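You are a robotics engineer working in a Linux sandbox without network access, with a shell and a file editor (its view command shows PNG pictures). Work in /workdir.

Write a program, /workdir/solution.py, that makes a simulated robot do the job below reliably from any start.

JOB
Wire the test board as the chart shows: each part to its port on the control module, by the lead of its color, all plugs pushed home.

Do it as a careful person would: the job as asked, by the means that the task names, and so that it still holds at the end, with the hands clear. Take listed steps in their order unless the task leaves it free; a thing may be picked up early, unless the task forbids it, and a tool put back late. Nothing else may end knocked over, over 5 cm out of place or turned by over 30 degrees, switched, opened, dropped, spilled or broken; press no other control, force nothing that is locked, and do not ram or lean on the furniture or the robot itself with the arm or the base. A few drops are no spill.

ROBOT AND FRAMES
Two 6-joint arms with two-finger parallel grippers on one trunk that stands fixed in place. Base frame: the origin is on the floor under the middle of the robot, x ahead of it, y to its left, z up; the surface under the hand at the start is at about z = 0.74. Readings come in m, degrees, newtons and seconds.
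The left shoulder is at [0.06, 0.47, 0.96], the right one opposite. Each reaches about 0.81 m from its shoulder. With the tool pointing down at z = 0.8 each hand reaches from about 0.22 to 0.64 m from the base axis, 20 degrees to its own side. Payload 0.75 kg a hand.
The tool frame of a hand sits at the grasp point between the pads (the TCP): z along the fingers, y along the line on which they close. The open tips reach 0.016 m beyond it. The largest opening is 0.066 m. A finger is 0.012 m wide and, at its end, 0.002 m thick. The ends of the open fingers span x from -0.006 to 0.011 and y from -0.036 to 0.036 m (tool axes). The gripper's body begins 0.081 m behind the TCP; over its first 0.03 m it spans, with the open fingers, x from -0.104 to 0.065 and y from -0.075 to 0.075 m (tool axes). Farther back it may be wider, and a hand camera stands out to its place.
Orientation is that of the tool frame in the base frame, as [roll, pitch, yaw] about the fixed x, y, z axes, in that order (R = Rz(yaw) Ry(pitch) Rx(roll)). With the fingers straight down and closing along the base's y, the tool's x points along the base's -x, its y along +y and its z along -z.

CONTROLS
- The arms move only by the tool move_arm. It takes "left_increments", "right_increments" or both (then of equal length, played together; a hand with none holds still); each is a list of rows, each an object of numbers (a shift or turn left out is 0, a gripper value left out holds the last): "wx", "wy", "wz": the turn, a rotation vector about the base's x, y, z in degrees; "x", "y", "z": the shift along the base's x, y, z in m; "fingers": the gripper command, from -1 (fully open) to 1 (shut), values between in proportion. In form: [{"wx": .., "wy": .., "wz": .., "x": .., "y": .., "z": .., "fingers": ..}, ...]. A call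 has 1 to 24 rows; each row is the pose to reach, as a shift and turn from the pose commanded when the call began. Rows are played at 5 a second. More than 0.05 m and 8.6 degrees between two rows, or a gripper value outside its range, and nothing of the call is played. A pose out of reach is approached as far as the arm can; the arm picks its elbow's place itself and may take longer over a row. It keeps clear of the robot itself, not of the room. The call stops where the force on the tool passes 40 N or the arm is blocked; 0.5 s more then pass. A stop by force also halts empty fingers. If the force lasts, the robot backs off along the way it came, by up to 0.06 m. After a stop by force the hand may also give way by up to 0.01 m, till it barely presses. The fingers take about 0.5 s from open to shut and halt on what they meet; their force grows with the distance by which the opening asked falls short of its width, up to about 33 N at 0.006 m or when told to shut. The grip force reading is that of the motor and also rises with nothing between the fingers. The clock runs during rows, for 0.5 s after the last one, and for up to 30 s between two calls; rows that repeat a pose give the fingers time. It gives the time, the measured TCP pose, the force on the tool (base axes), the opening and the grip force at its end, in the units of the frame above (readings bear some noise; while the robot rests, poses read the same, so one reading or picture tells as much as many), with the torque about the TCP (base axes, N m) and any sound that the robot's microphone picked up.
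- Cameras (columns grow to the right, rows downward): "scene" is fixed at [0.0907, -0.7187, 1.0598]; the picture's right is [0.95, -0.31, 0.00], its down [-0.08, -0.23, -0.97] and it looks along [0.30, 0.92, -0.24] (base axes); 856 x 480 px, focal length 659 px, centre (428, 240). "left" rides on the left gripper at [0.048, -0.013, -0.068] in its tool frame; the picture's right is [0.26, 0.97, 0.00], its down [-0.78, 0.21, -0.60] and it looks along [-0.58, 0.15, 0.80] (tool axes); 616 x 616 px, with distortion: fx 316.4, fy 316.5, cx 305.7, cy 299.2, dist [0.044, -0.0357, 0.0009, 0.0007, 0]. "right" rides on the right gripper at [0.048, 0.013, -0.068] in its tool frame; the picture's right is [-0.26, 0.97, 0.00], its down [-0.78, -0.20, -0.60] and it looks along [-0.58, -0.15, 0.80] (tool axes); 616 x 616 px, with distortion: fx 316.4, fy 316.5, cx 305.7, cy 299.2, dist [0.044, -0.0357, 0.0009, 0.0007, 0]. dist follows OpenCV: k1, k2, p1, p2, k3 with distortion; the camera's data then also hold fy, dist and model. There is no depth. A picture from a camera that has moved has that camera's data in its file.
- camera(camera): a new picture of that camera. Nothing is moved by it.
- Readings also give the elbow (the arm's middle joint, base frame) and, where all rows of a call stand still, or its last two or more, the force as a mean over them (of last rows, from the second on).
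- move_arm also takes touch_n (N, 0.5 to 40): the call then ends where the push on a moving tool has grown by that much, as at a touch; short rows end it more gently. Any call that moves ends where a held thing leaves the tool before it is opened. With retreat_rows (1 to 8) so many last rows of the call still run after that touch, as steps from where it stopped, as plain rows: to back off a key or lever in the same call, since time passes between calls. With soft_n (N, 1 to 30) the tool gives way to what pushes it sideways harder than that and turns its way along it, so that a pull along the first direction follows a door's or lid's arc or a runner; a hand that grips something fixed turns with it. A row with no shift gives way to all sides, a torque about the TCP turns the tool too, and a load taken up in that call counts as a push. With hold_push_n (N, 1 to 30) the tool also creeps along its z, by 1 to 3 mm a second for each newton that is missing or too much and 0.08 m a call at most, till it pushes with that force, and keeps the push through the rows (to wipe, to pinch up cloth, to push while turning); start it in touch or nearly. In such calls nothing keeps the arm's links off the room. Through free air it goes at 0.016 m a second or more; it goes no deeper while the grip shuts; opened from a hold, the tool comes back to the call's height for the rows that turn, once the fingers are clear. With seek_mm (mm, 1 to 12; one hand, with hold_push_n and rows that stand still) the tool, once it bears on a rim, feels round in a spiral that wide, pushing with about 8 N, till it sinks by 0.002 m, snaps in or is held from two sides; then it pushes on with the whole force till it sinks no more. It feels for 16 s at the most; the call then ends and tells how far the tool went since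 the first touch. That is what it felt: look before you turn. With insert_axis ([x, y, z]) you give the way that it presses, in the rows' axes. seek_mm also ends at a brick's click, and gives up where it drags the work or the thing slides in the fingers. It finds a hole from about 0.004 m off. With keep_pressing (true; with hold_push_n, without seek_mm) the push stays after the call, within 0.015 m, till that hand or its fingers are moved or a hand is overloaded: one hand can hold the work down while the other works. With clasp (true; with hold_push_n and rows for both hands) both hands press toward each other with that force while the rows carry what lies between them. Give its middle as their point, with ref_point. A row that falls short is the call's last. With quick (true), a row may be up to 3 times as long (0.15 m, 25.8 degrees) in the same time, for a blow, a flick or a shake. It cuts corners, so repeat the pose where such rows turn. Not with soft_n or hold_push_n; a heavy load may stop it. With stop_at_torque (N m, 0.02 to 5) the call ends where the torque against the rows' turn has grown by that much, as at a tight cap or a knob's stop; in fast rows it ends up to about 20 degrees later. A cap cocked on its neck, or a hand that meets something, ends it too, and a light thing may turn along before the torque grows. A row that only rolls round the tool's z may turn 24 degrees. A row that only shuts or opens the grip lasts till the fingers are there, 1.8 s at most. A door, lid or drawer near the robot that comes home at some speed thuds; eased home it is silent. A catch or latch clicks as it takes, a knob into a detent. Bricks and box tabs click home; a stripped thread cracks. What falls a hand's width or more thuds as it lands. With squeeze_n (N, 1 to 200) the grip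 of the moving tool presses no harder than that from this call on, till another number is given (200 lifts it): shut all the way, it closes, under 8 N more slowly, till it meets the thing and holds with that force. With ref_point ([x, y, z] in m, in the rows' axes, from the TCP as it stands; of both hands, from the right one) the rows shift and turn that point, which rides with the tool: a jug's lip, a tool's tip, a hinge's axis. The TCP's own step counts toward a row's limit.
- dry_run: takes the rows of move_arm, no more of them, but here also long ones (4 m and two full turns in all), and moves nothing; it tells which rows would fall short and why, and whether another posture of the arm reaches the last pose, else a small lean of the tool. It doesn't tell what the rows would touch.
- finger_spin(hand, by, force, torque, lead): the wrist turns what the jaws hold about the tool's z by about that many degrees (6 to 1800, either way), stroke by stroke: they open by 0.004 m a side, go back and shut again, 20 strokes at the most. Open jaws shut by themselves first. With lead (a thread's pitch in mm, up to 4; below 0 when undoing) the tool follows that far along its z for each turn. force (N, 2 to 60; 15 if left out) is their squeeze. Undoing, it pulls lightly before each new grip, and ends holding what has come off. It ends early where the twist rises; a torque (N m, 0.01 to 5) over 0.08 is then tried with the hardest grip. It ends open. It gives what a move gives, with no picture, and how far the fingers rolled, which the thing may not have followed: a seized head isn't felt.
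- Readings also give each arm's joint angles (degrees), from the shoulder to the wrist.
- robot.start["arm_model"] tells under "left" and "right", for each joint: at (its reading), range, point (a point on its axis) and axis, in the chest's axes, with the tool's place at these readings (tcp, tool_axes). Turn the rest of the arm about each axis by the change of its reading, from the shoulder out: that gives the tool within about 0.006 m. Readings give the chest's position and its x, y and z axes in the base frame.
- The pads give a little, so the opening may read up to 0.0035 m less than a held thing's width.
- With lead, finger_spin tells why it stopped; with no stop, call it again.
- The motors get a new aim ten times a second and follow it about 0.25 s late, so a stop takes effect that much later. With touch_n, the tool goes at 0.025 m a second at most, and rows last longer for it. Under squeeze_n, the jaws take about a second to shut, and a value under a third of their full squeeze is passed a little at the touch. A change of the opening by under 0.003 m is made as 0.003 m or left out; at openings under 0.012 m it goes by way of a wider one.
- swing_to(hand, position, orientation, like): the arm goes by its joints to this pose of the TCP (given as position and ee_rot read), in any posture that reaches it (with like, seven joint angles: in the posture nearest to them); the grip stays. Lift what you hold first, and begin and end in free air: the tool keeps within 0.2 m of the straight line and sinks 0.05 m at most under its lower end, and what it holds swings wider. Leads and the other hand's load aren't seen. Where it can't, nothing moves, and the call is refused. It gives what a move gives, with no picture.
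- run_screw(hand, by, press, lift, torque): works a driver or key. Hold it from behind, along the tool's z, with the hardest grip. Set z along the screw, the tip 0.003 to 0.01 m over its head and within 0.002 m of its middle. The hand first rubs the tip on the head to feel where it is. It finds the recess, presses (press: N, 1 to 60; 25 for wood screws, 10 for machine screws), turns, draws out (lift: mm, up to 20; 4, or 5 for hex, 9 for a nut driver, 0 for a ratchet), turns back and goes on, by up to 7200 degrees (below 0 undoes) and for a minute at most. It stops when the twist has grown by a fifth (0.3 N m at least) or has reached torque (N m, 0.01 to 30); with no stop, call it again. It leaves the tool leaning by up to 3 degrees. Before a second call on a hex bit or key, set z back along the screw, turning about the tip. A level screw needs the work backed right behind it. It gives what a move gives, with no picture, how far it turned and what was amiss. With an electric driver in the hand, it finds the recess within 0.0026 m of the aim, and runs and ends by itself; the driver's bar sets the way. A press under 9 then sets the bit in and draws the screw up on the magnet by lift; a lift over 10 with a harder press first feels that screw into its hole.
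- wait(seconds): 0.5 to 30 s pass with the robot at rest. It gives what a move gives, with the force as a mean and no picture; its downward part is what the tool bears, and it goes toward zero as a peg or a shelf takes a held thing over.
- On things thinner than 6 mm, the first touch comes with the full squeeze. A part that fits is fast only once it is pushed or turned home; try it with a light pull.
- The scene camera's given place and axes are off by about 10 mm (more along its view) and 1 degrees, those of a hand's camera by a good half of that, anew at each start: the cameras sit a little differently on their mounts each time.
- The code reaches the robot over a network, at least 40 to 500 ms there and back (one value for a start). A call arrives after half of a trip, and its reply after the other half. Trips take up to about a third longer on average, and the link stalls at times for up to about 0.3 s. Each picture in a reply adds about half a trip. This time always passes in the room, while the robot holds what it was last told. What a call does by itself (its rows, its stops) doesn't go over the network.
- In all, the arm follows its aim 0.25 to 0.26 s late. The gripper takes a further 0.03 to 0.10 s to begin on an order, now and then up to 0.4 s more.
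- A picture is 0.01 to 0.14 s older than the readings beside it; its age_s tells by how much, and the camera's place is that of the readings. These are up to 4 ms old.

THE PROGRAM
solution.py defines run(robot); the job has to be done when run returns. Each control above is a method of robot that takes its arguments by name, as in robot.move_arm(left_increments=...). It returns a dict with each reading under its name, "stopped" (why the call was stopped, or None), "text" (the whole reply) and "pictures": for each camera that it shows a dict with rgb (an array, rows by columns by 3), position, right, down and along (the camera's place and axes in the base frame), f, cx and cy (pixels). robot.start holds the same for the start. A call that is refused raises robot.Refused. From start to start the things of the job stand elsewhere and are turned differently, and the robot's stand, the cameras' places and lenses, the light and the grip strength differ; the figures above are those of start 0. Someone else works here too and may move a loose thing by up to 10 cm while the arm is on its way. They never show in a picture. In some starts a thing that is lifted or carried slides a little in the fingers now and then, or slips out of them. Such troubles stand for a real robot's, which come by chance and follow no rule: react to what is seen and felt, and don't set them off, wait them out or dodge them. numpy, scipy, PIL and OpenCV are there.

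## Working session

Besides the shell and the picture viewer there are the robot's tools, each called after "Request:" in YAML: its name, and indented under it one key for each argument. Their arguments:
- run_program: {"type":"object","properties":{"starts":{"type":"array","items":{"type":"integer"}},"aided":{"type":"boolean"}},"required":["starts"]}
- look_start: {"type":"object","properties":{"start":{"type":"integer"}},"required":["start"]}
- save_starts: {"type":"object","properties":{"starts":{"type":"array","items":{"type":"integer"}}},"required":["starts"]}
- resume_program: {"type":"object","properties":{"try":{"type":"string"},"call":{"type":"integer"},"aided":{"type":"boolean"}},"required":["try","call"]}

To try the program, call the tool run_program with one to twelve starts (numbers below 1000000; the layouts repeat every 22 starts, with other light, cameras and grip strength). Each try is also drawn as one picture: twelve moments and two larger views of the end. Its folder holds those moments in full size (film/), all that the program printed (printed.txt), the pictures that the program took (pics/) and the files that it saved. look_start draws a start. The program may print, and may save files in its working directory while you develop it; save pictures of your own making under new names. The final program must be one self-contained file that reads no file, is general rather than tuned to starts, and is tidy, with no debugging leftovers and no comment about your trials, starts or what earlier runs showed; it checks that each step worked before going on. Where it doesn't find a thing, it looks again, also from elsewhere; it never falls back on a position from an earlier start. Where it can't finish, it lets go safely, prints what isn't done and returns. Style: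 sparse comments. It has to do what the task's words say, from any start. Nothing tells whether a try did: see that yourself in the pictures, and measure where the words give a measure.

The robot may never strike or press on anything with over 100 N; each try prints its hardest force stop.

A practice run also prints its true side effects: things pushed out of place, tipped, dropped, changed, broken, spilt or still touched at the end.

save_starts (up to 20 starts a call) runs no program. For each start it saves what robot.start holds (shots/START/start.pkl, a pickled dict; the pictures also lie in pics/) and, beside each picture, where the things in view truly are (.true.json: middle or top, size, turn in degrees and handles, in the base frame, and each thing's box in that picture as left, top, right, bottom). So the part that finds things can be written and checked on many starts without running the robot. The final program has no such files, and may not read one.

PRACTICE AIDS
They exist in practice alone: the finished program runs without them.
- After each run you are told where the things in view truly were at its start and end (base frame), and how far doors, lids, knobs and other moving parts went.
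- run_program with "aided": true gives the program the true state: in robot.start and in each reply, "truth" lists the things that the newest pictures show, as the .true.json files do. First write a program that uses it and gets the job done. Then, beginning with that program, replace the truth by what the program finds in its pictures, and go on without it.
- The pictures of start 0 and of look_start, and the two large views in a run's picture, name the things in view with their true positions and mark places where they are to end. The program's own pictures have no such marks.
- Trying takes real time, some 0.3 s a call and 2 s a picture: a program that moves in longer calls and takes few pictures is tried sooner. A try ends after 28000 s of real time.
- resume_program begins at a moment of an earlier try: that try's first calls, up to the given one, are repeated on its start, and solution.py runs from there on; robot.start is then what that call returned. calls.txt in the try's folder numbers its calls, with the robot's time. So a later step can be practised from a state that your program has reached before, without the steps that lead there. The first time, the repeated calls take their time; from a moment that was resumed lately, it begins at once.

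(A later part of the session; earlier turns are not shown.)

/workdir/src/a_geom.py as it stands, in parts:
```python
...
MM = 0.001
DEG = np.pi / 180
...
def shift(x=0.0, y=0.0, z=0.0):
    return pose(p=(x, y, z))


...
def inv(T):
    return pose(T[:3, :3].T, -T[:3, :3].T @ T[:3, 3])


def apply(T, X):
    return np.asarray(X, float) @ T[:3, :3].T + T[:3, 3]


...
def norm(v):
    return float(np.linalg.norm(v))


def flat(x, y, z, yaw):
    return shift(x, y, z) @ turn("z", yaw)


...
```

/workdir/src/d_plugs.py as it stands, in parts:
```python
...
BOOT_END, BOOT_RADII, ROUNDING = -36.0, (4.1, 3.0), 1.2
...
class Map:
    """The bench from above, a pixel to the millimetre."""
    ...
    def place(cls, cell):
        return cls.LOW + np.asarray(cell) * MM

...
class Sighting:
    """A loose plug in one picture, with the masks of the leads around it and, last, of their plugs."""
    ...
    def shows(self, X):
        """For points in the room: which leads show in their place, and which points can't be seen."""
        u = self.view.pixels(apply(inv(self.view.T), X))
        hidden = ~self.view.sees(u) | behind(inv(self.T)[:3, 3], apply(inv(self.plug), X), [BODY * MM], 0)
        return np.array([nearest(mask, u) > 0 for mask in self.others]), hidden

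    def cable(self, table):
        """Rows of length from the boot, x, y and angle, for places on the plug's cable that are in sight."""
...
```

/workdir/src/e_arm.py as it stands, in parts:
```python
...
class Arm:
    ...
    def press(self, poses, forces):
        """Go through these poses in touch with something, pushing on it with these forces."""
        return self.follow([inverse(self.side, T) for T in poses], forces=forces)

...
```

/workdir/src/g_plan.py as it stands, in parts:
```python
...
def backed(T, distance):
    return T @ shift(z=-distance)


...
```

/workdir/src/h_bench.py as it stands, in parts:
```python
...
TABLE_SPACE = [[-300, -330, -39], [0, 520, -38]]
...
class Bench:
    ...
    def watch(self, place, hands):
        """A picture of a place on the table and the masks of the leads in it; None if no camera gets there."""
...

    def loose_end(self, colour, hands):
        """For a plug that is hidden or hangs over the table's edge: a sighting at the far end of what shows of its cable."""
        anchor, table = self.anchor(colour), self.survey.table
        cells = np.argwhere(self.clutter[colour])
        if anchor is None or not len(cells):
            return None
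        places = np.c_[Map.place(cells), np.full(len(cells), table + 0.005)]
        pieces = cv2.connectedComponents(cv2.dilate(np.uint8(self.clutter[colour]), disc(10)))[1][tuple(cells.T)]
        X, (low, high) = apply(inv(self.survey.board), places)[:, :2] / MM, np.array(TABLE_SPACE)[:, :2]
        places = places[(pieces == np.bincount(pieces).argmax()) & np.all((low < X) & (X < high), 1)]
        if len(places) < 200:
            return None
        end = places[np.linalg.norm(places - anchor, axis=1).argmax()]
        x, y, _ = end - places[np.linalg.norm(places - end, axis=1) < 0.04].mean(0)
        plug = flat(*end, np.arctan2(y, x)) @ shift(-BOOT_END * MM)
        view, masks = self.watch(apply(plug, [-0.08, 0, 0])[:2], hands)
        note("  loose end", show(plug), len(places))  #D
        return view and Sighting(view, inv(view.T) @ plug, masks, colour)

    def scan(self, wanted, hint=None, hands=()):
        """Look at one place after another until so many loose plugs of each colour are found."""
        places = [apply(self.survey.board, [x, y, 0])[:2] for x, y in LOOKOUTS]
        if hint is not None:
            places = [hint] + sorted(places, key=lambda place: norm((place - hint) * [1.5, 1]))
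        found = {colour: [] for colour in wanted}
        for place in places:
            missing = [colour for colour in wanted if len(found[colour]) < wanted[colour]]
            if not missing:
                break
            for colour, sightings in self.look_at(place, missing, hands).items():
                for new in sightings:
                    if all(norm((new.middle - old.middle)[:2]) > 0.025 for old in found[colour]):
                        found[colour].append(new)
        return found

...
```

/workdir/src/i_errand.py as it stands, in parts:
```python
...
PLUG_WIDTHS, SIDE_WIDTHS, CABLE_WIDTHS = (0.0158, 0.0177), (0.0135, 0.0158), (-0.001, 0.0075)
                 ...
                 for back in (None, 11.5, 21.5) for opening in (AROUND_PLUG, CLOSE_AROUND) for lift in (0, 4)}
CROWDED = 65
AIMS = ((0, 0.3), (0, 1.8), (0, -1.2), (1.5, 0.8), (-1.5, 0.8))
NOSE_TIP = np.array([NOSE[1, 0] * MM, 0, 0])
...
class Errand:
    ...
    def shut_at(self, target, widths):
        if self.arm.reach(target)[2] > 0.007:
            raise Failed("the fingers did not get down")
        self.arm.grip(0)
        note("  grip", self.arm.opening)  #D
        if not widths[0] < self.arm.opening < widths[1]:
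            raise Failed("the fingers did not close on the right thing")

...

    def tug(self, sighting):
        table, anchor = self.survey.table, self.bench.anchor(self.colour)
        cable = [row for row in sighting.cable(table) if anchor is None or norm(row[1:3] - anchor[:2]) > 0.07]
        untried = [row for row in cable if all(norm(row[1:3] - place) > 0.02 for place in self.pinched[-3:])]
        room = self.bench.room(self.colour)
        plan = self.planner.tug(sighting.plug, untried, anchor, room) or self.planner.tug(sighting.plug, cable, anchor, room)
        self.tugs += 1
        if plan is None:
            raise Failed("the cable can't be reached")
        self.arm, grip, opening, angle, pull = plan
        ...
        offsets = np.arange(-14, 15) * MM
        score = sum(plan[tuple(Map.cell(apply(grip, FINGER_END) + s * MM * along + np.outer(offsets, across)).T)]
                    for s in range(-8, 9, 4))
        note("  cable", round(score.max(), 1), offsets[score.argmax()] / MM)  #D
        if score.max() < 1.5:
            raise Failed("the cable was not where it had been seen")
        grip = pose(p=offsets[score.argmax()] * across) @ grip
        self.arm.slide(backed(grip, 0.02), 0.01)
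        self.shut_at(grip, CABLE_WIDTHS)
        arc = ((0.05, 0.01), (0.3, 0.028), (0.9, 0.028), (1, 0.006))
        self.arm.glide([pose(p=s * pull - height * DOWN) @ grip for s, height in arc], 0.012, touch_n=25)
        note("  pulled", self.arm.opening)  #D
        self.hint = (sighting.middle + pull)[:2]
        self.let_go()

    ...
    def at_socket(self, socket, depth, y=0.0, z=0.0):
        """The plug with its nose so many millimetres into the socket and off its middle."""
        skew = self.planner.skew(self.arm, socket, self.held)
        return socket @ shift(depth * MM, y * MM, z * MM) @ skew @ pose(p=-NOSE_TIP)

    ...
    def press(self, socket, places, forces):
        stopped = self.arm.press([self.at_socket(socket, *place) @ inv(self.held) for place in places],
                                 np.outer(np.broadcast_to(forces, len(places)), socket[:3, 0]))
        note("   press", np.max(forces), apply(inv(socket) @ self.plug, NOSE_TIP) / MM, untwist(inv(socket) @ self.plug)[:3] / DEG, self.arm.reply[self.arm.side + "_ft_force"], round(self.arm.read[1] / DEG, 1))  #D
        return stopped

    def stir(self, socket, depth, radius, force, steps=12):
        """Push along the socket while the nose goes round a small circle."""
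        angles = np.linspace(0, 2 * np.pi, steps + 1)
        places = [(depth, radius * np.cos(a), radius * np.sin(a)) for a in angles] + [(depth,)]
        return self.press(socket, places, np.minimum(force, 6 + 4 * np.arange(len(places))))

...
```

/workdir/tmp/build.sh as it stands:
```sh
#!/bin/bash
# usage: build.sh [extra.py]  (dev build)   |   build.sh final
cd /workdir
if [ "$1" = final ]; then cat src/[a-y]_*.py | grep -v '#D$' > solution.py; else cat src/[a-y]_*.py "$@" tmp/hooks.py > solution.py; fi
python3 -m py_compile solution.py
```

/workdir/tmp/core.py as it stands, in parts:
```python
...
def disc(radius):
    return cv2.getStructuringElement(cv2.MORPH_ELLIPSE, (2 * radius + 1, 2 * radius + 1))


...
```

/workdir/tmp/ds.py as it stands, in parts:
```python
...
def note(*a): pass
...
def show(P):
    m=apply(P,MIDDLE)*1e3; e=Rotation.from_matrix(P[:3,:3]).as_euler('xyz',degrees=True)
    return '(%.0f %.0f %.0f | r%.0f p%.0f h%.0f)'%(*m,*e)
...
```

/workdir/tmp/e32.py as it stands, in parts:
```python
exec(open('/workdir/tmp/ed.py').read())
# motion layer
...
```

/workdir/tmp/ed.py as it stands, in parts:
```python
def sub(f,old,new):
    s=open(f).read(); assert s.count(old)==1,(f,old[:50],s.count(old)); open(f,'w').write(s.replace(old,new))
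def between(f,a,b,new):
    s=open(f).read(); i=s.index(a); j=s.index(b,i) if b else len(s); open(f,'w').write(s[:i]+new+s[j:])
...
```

View /workdir/tmp/v.png

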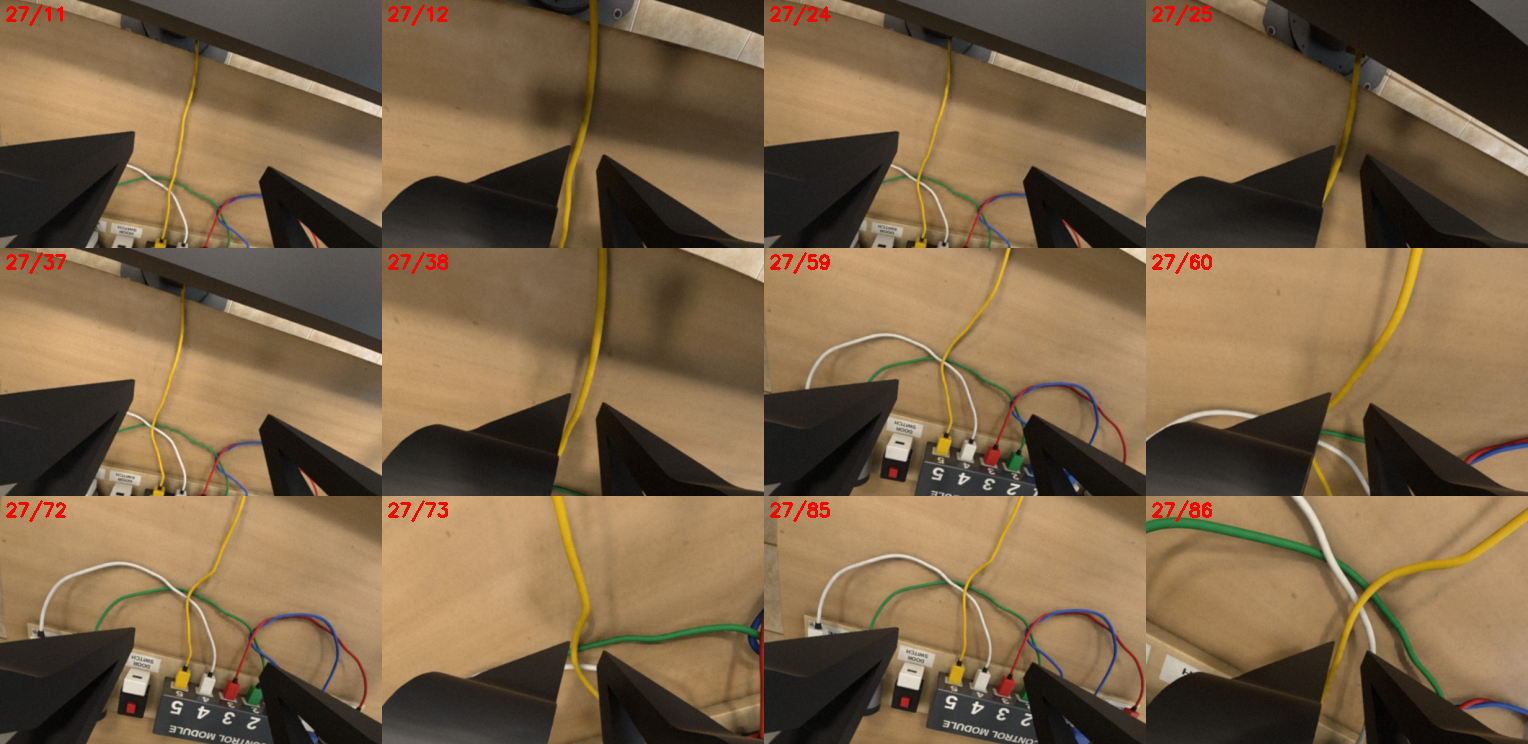

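```bash
cd /workdir && cat > tmp/tg.py <<'EOF'
import glob,re,sys
import numpy as np
for f in sorted(glob.glob('/workdir/runs/0[12][0-9]_*/trace.txt')):
    L=[l.strip() for l in open(f)]
    for i,l in enumerate(L):
        if l.startswith('tug '):
            m=re.match(r'tug (\w+) \((\S+) (\S+) (\S+) \|.*?\) (\w+) \[(.*?)\].*\[(.*?)\]$',l)
            if not m: continue
            p=np.array([float(m[2]),float(m[3])]); pull=np.array(m[7].split(),float)[:2]; g=np.array(m[6].split(),float)
            grip=pulled=nxt=cab=None
            for k in L[i+1:i+80]:
                if k.startswith('grip') and grip is None: grip=k.split()[1]
                if k.startswith('cable') and cab is None: cab=k.split()[1:]
                if k.startswith('pulled') and pulled is None: pulled=k.split()[1]
                if k.startswith('take '+m[1]):
                    q=re.search(r'\((\S+) (\S+) ',k); nxt=np.array([float(q[1]),float(q[2])]); break
            if nxt is not None and pulled: print(f.split('/')[-2],m[1],'at',g,'dist',round(np.linalg.norm(g[:2]-p)),'cab',cab,'grip',grip,pulled,'pull',round(np.linalg.norm(pull)),'moved',round((nxt-p)@pull/np.linalg.norm(pull)),round(np.linalg.norm(nxt-p)))
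EOF
python3 tmp/tg.py | grep -v 025_ | grep -v 021_ | sort -k13,13 | awk '{print}' | cut -c1-150 | sort -t'g' -k1,1 | head -90
```

```text
016_start0 green at [387. 217. 735.] dist 37 cab ['4.0', '0.0'] grip 0.0068 0.0056 pull 80 moved 61 62
016_start0 white at [404. 117. 736.] dist 52 cab ['3.5', '0.0'] grip 0.0016 0.0016 pull 60 moved 59 59
016_start0 yellow at [ 211. -131.  737.] dist 37 cab ['4.5', '-4.0'] grip 0.0025 0.0025 pull 80 moved 119 119
016_start0 yellow at [230. 140. 737.] dist 81 cab ['4.4', '2.0'] grip 0.0029 0.0027 pull 110 moved 59 60
016_start13 red at [227. 142. 734.] dist 38 cab ['4.2', '3.0'] grip 0.002 0.0017 pull 80 moved 62 62
016_start13 red at [290. 170. 734.] dist 37 cab ['4.0', '5.0'] grip 0.002 0.002 pull 60 moved 61 62
016_start13 white at [282.  10. 734.] dist 37 cab ['3.8', '3.0'] grip 0.0017 0.0017 pull 40 moved 38 38
016_start18 blue at [410. 226. 734.] dist 67 cab ['4.0', '2.0'] grip 0.0032 0.003 pull 60 moved 52 52
016_start18 blue at [432. -19. 734.] dist 76 cab ['3.7', '-2.0'] grip 0.0026 0.0026 pull 60 moved 47 47
016_start18 yellow at [350. 100. 735.] dist 52 cab ['4.5', '2.0'] grip 0.0029 0.0028 pull 110 moved 102 103
016_start18 yellow at [361. 101. 735.] dist 107 cab ['4.2', '2.0'] grip 0.0022 0.0022 pull 60 moved 55 55
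016_start18 yellow at [410.  73. 735.] dist 111 cab ['4.2', '-3.0'] grip 0.0022 0.0022 pull 110 moved 107 107
016_start2 blue at [341. -51. 735.] dist 71 cab ['3.9', '-1.0'] grip 0.003 0.003 pull 110 moved 55 58
016_start2 blue at [355.  -3. 735.] dist 72 cab ['4.3', '-2.0'] grip 0.005 0.0047 pull 80 moved 35 35
016_start2 blue at [377.  -6. 735.] dist 48 cab ['4.2', '-1.0'] grip 0.003 0.003 pull 80 moved 73 75
016_start2 white at [285.  -2. 735.] dist 91 cab ['3.7', '2.0'] grip 0.002 0.002 pull 80 moved 55 60
016_start2 yellow at [259. 117. 736.] dist 87 cab ['4.5', '3.0'] grip 0.002 0.002 pull 110 moved 65 66
016_start5 yellow at [225. -70. 736.] dist 37 cab ['4.2', '-2.0'] grip 0.003 0.0026 pull 60 moved 22 22
016_start5 yellow at [264. 218. 736.] dist 82 cab ['4.3', '4.0'] grip 0.0026 0.0026 pull 80 moved 59 60
017_start1 yellow at [341.  65. 735.] dist 182 cab ['4.3', '4.0'] grip 0.002 0.002 pull 110 moved 78 83
017_start10 blue at [321. 174. 736.] dist 158 cab ['4.0', '-7.0'] grip 0.0023 0.0023 pull 80 moved 11 13
017_start10 blue at [323. 137. 736.] dist 140 cab ['3.9', '-3.0'] grip 0.0027 0.0027 pull 110 moved 9 9
017_start10 blue at [349. -23. 735.] dist 116 cab ['3.9', '-2.0'] grip 0.0027 0.0027 pull 80 moved 42 47
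017_start11 blue at [370.  21. 734.] dist 47 cab ['4.0', '0.0'] grip 0.0023 0.0023 pull 40 moved 43 44
017_start11 yellow at [ 247. -118.  735.] dist 37 cab ['4.3', '-3.0'] grip 0.0022 0.0019 pull 40 moved 17 17
017_start11 yellow at [ 281. -121.  735.] dist 38 cab ['4.5', '-5.0'] grip 0.002 0.0019 pull 40 moved 43 43
017_start11 yellow at [243. 198. 735.] dist 52 cab ['4.4', '3.0'] grip 0.0019 0.0019 pull 80 moved 66 66
017_start21 white at [293. 168. 738.] dist 47 cab ['3.9', '4.0'] grip 0.0018 0.0018 pull 80 moved 51 52
017_start21 yellow at [289. 213. 738.] dist 180 cab ['4.3', '-2.0'] grip 0.0022 0.0022 pull 110 moved 81 92
017_start3 yellow at [ 234. -180.  733.] dist 37 cab ['4.6', '-4.0'] grip 0.0022 0.0022 pull 60 moved 39 39
017_start3 yellow at [253. 125. 733.] dist 37 cab ['4.6', '2.0'] grip 0.0026 0.0022 pull 40 moved 42 42
017_start4 yellow at [231. -46. 734.] dist 37 cab ['4.5', '-2.0'] grip 0.0021 0.0021 pull 60 moved 42 42
017_start7 green at [465. -35. 732.] dist 61 cab ['4.2', '0.0'] grip 0.0014 0.0014 pull 80 moved 67 68
018_start21 red at [374. 294. 739.] dist 39 cab ['4.5', '2.0'] grip 0.0029 0.0011 pull 80 moved 63 71
018_start21 red at [383. 239. 739.] dist 40 cab ['4.1', '4.0'] grip 0.0004 0.0004 pull 80 moved 53 53
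018_start21 red at [405. 170. 739.] dist 39 cab ['4.3', '5.0'] grip 0.0018 0.0018 pull 40 moved 19 20
018_start21 red at [437. 383. 739.] dist 38 cab ['2.6', '5.0'] grip 0.0 0.0 pull 40 moved 9 32
018_start21 red at [438. 361. 739.] dist 44 cab ['4.3', '-2.0'] grip 0.0 0.0 pull 40 moved -61 84
020_start14 yellow at [336. 145. 736.] dist 96 cab ['4.5', '3.0'] grip 0.0022 0.0024 pull 110 moved 108 109
020_start14 yellow at [355. 114. 737.] dist 34 cab ['4.3', '3.0'] grip 0.002 0.002 pull 40 moved 38 38
020_start14 yellow at [361.  37. 737.] dist 33 cab ['4.4', '8.0'] grip 0.0025 0.0025 pull 40 moved 37 38
020_start14 yellow at [395.  61. 736.] dist 90 cab ['4.5', '2.0'] grip 0.0024 0.0024 pull 110 moved 60 62
020_start14 yellow at [412.  29. 737.] dist 30 cab ['4.5', '-3.0'] grip 0.002 0.002 pull 40 moved 34 37
020_start14 yellow at [441. 102. 735.] dist 41 cab ['4.4', '-1.0'] grip 0.0018 0.0018 pull 40 moved 36 36
020_start14 yellow at [481. 190. 737.] dist 51 cab ['4.4', '2.0'] grip 0.0021 0.002 pull 110 moved 107 107
020_start14 yellow at [509. -48. 737.] dist 51 cab ['4.6', '9.0'] grip 0.0001 0.0001 pull 80 moved 91 97
020_start16 white at [276.  84. 736.] dist 36 cab ['3.4', '2.0'] grip 0.0019 0.0019 pull 40 moved 22 30
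020_start16 white at [341.  97. 736.] dist 83 cab ['3.8', '-1.0'] grip 0.0 0.0 pull 110 moved 109 110
020_start16 white at [383. 111. 735.] dist 121 cab ['4.0', '4.0'] grip 0.0 0.0 pull 110 moved 33 72
020_start16 yellow at [212.  54. 736.] dist 36 cab ['4.3', '-1.0'] grip 0.0022 0.0019 pull 80 moved 65 65
020_start17 green at [418.  37. 734.] dist 204 cab ['4.1', '2.0'] grip 0.0022 0.0022 pull 110 moved 42 42
020_start17 green at [468.  30. 733.] dist 56 cab ['3.5', '0.0'] grip 0.0019 0.0019 pull 40 moved 39 39
020_start17 blue at [417.  27. 735.] dist 89 cab ['3.7', '-2.0'] grip 0.0028 0.0028 pull 80 moved 69 69
020_start17 blue at [483.  -2. 735.] dist 37 cab ['3.8', '-1.0'] grip 0.0025 0.0025 pull 40 moved 39 39
020_start20 blue at [310.  42. 733.] dist 74 cab ['4.1', '-1.0'] grip 0.0022 0.0022 pull 110 moved 94 96
020_start20 blue at [341. 139. 733.] dist 184 cab ['4.1', '0.0'] grip 0.002 0.0022 pull 40 moved 0 8
020_start23 yellow at [335.  21. 734.] dist 192 cab ['3.3', '2.0'] grip 0.0023 0.0023 pull 110 moved 85 90
020_start32 blue at [339. -36. 733.] dist 35 cab ['4.1', '-4.0'] grip 0.0012 0.0012 pull 60 moved 73 73
020_start32 blue at [372. -97. 733.] dist 42 cab ['3.9', '-2.0'] grip 0.0025 0.0022 pull 40 moved 40 40
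020_start32 yellow at [283. 145. 734.] dist 36 cab ['4.5', '4.0'] grip 0.0019 0.0019 pull 40 moved 41 41
020_start40 blue at [422. -30. 734.] dist 66 cab ['4.2', '-2.0'] grip 0.0022 0.0022 pull 60 moved 51 51
020_start40 white at [443.  27. 734.] dist 35 cab ['3.7', '1.0'] grip 0.0022 0.0022 pull 80 moved 65 65
020_start40 yellow at [373.  33. 736.] dist 84 cab ['4.2', '2.0'] grip 0.0007 0.0007 pull 80 moved 88 90
020_start40 yellow at [392.  45. 736.] dist 87 cab ['4.5', '7.0'] grip 0.0 0.0 pull 110 moved 26 28
020_start40 yellow at [409.  56. 735.] dist 86 cab ['4.4', '0.0'] grip 0.001 0.001 pull 40 moved 7 49
020_start43 white at [284. 171. 737.] dist 50 cab ['4.1', '3.0'] grip 0.0019 0.0019 pull 60 moved 52 52
020_start43 yellow at [283. 202. 737.] dist 167 cab ['4.4', '-2.0'] grip 0.0022 0.0022 pull 110 moved 79 90
022_start24 yellow at [256. 115. 733.] dist 86 cab ['4.3', '3.0'] grip 0.0019 0.0019 pull 110 moved 72 72
022_start27 blue at [391.  35. 737.] dist 57 cab ['4.0', '-3.0'] grip 0.002 0.002 pull 60 moved 58 58
022_start27 yellow at [224. 249. 738.] dist 46 cab ['4.5', '3.0'] grip 0.0024 0.0024 pull 80 moved 58 58
022_start36 red at [392. 170. 736.] dist 33 cab ['4.2', '6.0'] grip 0.0 0.0 pull 40 moved -18 19
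022_start38 yellow at [212. 105. 737.] dist 88 cab ['4.4', '-3.0'] grip 0.0023 0.0023 pull 110 moved 140 140
022_start54 blue at [ 380. -106.  733.] dist 41 cab ['4.0', '-2.0'] grip 0.0022 0.0022 pull 40 moved 44 44
022_start54 blue at [339. -37. 733.] dist 36 cab ['3.8', '-3.0'] grip 0.002 0.002 pull 60 moved 64 65
022_start62 white at [393.  58. 733.] dist 74 cab ['3.9', '3.0'] grip 0.0032 0.0032 pull 80 moved 76 76
022_start65 red at [248. 247. 736.] dist 34 cab ['4.3', '3.0'] grip 0.0018 0.0017 pull 40 moved 34 34
022_start65 white at [289. 171. 737.] dist 44 cab ['4.1', '5.0'] grip 0.0022 0.0022 pull 60 moved 48 51
```

```bash
cd /workdir && cat tmp/ed.py && cat > tmp/e33.py <<'EOF'
exec(open('/workdir/tmp/ed.py').read())
between(H,'    def loose_end(self, colour, hands):','    def scan(self', '''    def far_end(self, colour):
        """The pose of a plug at the end of what shows of an anchored cable; None if too little shows."""
        anchor, cells = self.anchor(colour), np.argwhere(self.clutter[colour])
        if anchor is None or not len(cells):
            return None
        places = np.c_[Map.place(cells), np.full(len(cells), self.survey.table + 0.005)]
        pieces = cv2.connectedComponents(cv2.dilate(np.uint8(self.clutter[colour]), disc(10)))[1][tuple(cells.T)]
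        X, (low, high) = apply(inv(self.survey.board), places)[:, :2] / MM, np.array(TABLE_SPACE)[:, :2]
        places = places[(pieces == np.bincount(pieces).argmax()) & np.all((low < X) & (X < high), 1)]
        if len(places) < 200:
            return None
        end = places[np.linalg.norm(places - anchor, axis=1).argmax()]
        x, y, _ = end - places[np.linalg.norm(places - end, axis=1) < 0.04].mean(0)
        return flat(*end, np.arctan2(y, x)) @ shift(-BOOT_END * MM)

    def loose_end(self, colour, hands):
        """For a plug that is hidden or hangs over the table's edge: a sighting found by following its cable."""
        plug, sighting = self.far_end(colour), None
        for _ in range(3):
            view, masks = (None, None) if plug is None else self.watch(apply(plug, [-0.08, 0, 0])[:2], hands)
            if view is None:
                break
            sighting, plug = Sighting(view, inv(view.T) @ plug, masks, colour), self.far_end(colour)
            note("  loose end", show(sighting.plug))  #D
            if plug is not None and norm((plug - sighting.plug)[:3, 3]) < 0.03:
                break
        return sighting

''')
sub(I,'''        self.shut_at(grip, CABLE_WIDTHS)
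        arc = ((0.05, 0.01), (0.3, 0.028), (0.9, 0.028), (1, 0.006))
''','''        self.pinch(grip, opening)
        arc = ((0.05, 0.012), (0.3, 0.028), (0.9, 0.028), (1, 0.006))
''')
sub(I,'''    def tug(self, sighting):
''','''    def pinch(self, grip, opening):
        """Shut on a cable. If it arches above the pads, try higher up, and at last just close the fingers under it."""
        for height in (0, 0.008, 0.016):
            self.shut_at(backed(grip, height), CABLE_WIDTHS)
            if self.arm.opening > PINCHED:
                return
            self.arm.grip(opening)
        self.shut_at(grip, CABLE_WIDTHS)

    def tug(self, sighting):
''')
sub(I,'CROWDED = 65\n','PINCHED, CROWDED = 0.0013, 65\n')
sub(I,'''        stopped = self.arm.press([self.at_socket(socket, *place) @ inv(self.held) for place in places],
                                 np.outer(''','''        self.arm.press([self.at_socket(socket, *place) @ inv(self.held) for place in places],
                       np.outer(''')
sub(I,'''round(self.arm.read[1] / DEG, 1))  #D
        return stopped
''','''round(self.arm.read[1] / DEG, 1))  #D
''')
sub(I,'        return self.press(socket, places, np.minimum','        self.press(socket, places, np.minimum')
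EOF
python3 tmp/e33.py && tmp/build.sh && sed -n '/def far_end/,/def scan/p' src/h_bench.py | tail -20; grep -n least_squares src/*
```

```text
def sub(f,old,new):
    s=open(f).read(); assert s.count(old)==1,(f,old[:50],s.count(old)); open(f,'w').write(s.replace(old,new))
def between(f,a,b,new):
    s=open(f).read(); i=s.index(a); j=s.index(b,i) if b else len(s); open(f,'w').write(s[:i]+new+s[j:])
A,B,C,D,E,F,G,H,I,J=['/workdir/src/'+n+'.py' for n in 'a_geom b_edges c_models d_plugs e_arm f_room g_plan h_bench i_errand j_job'.split()]
        if len(places) < 200:
            return None
        end = places[np.linalg.norm(places - anchor, axis=1).argmax()]
        x, y, _ = end - places[np.linalg.norm(places - end, axis=1) < 0.04].mean(0)
        return flat(*end, np.arctan2(y, x)) @ shift(-BOOT_END * MM)

    def loose_end(self, colour, hands):
        """For a plug that is hidden or hangs over the table's edge: a sighting found by following its cable."""
        plug, sighting = self.far_end(colour), None
        for _ in range(3):
            view, masks = (None, None) if plug is None else self.watch(apply(plug, [-0.08, 0, 0])[:2], hands)
            if view is None:
                break
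            sighting, plug = Sighting(view, inv(view.T) @ plug, masks, colour), self.far_end(colour)
            note("  loose end", show(sighting.plug))  #D
            if plug is not None and norm((plug - sighting.plug)[:3, 3]) < 0.03:
                break
        return sighting

    def scan(self, wanted, hint=None, hands=()):
src/a_geom.py:8:from scipy.optimize import least_squares
```

```bash
cd /workdir && sed -i '/least_squares/d' src/a_geom.py && tmp/build.sh
```

```text
(no output)
```

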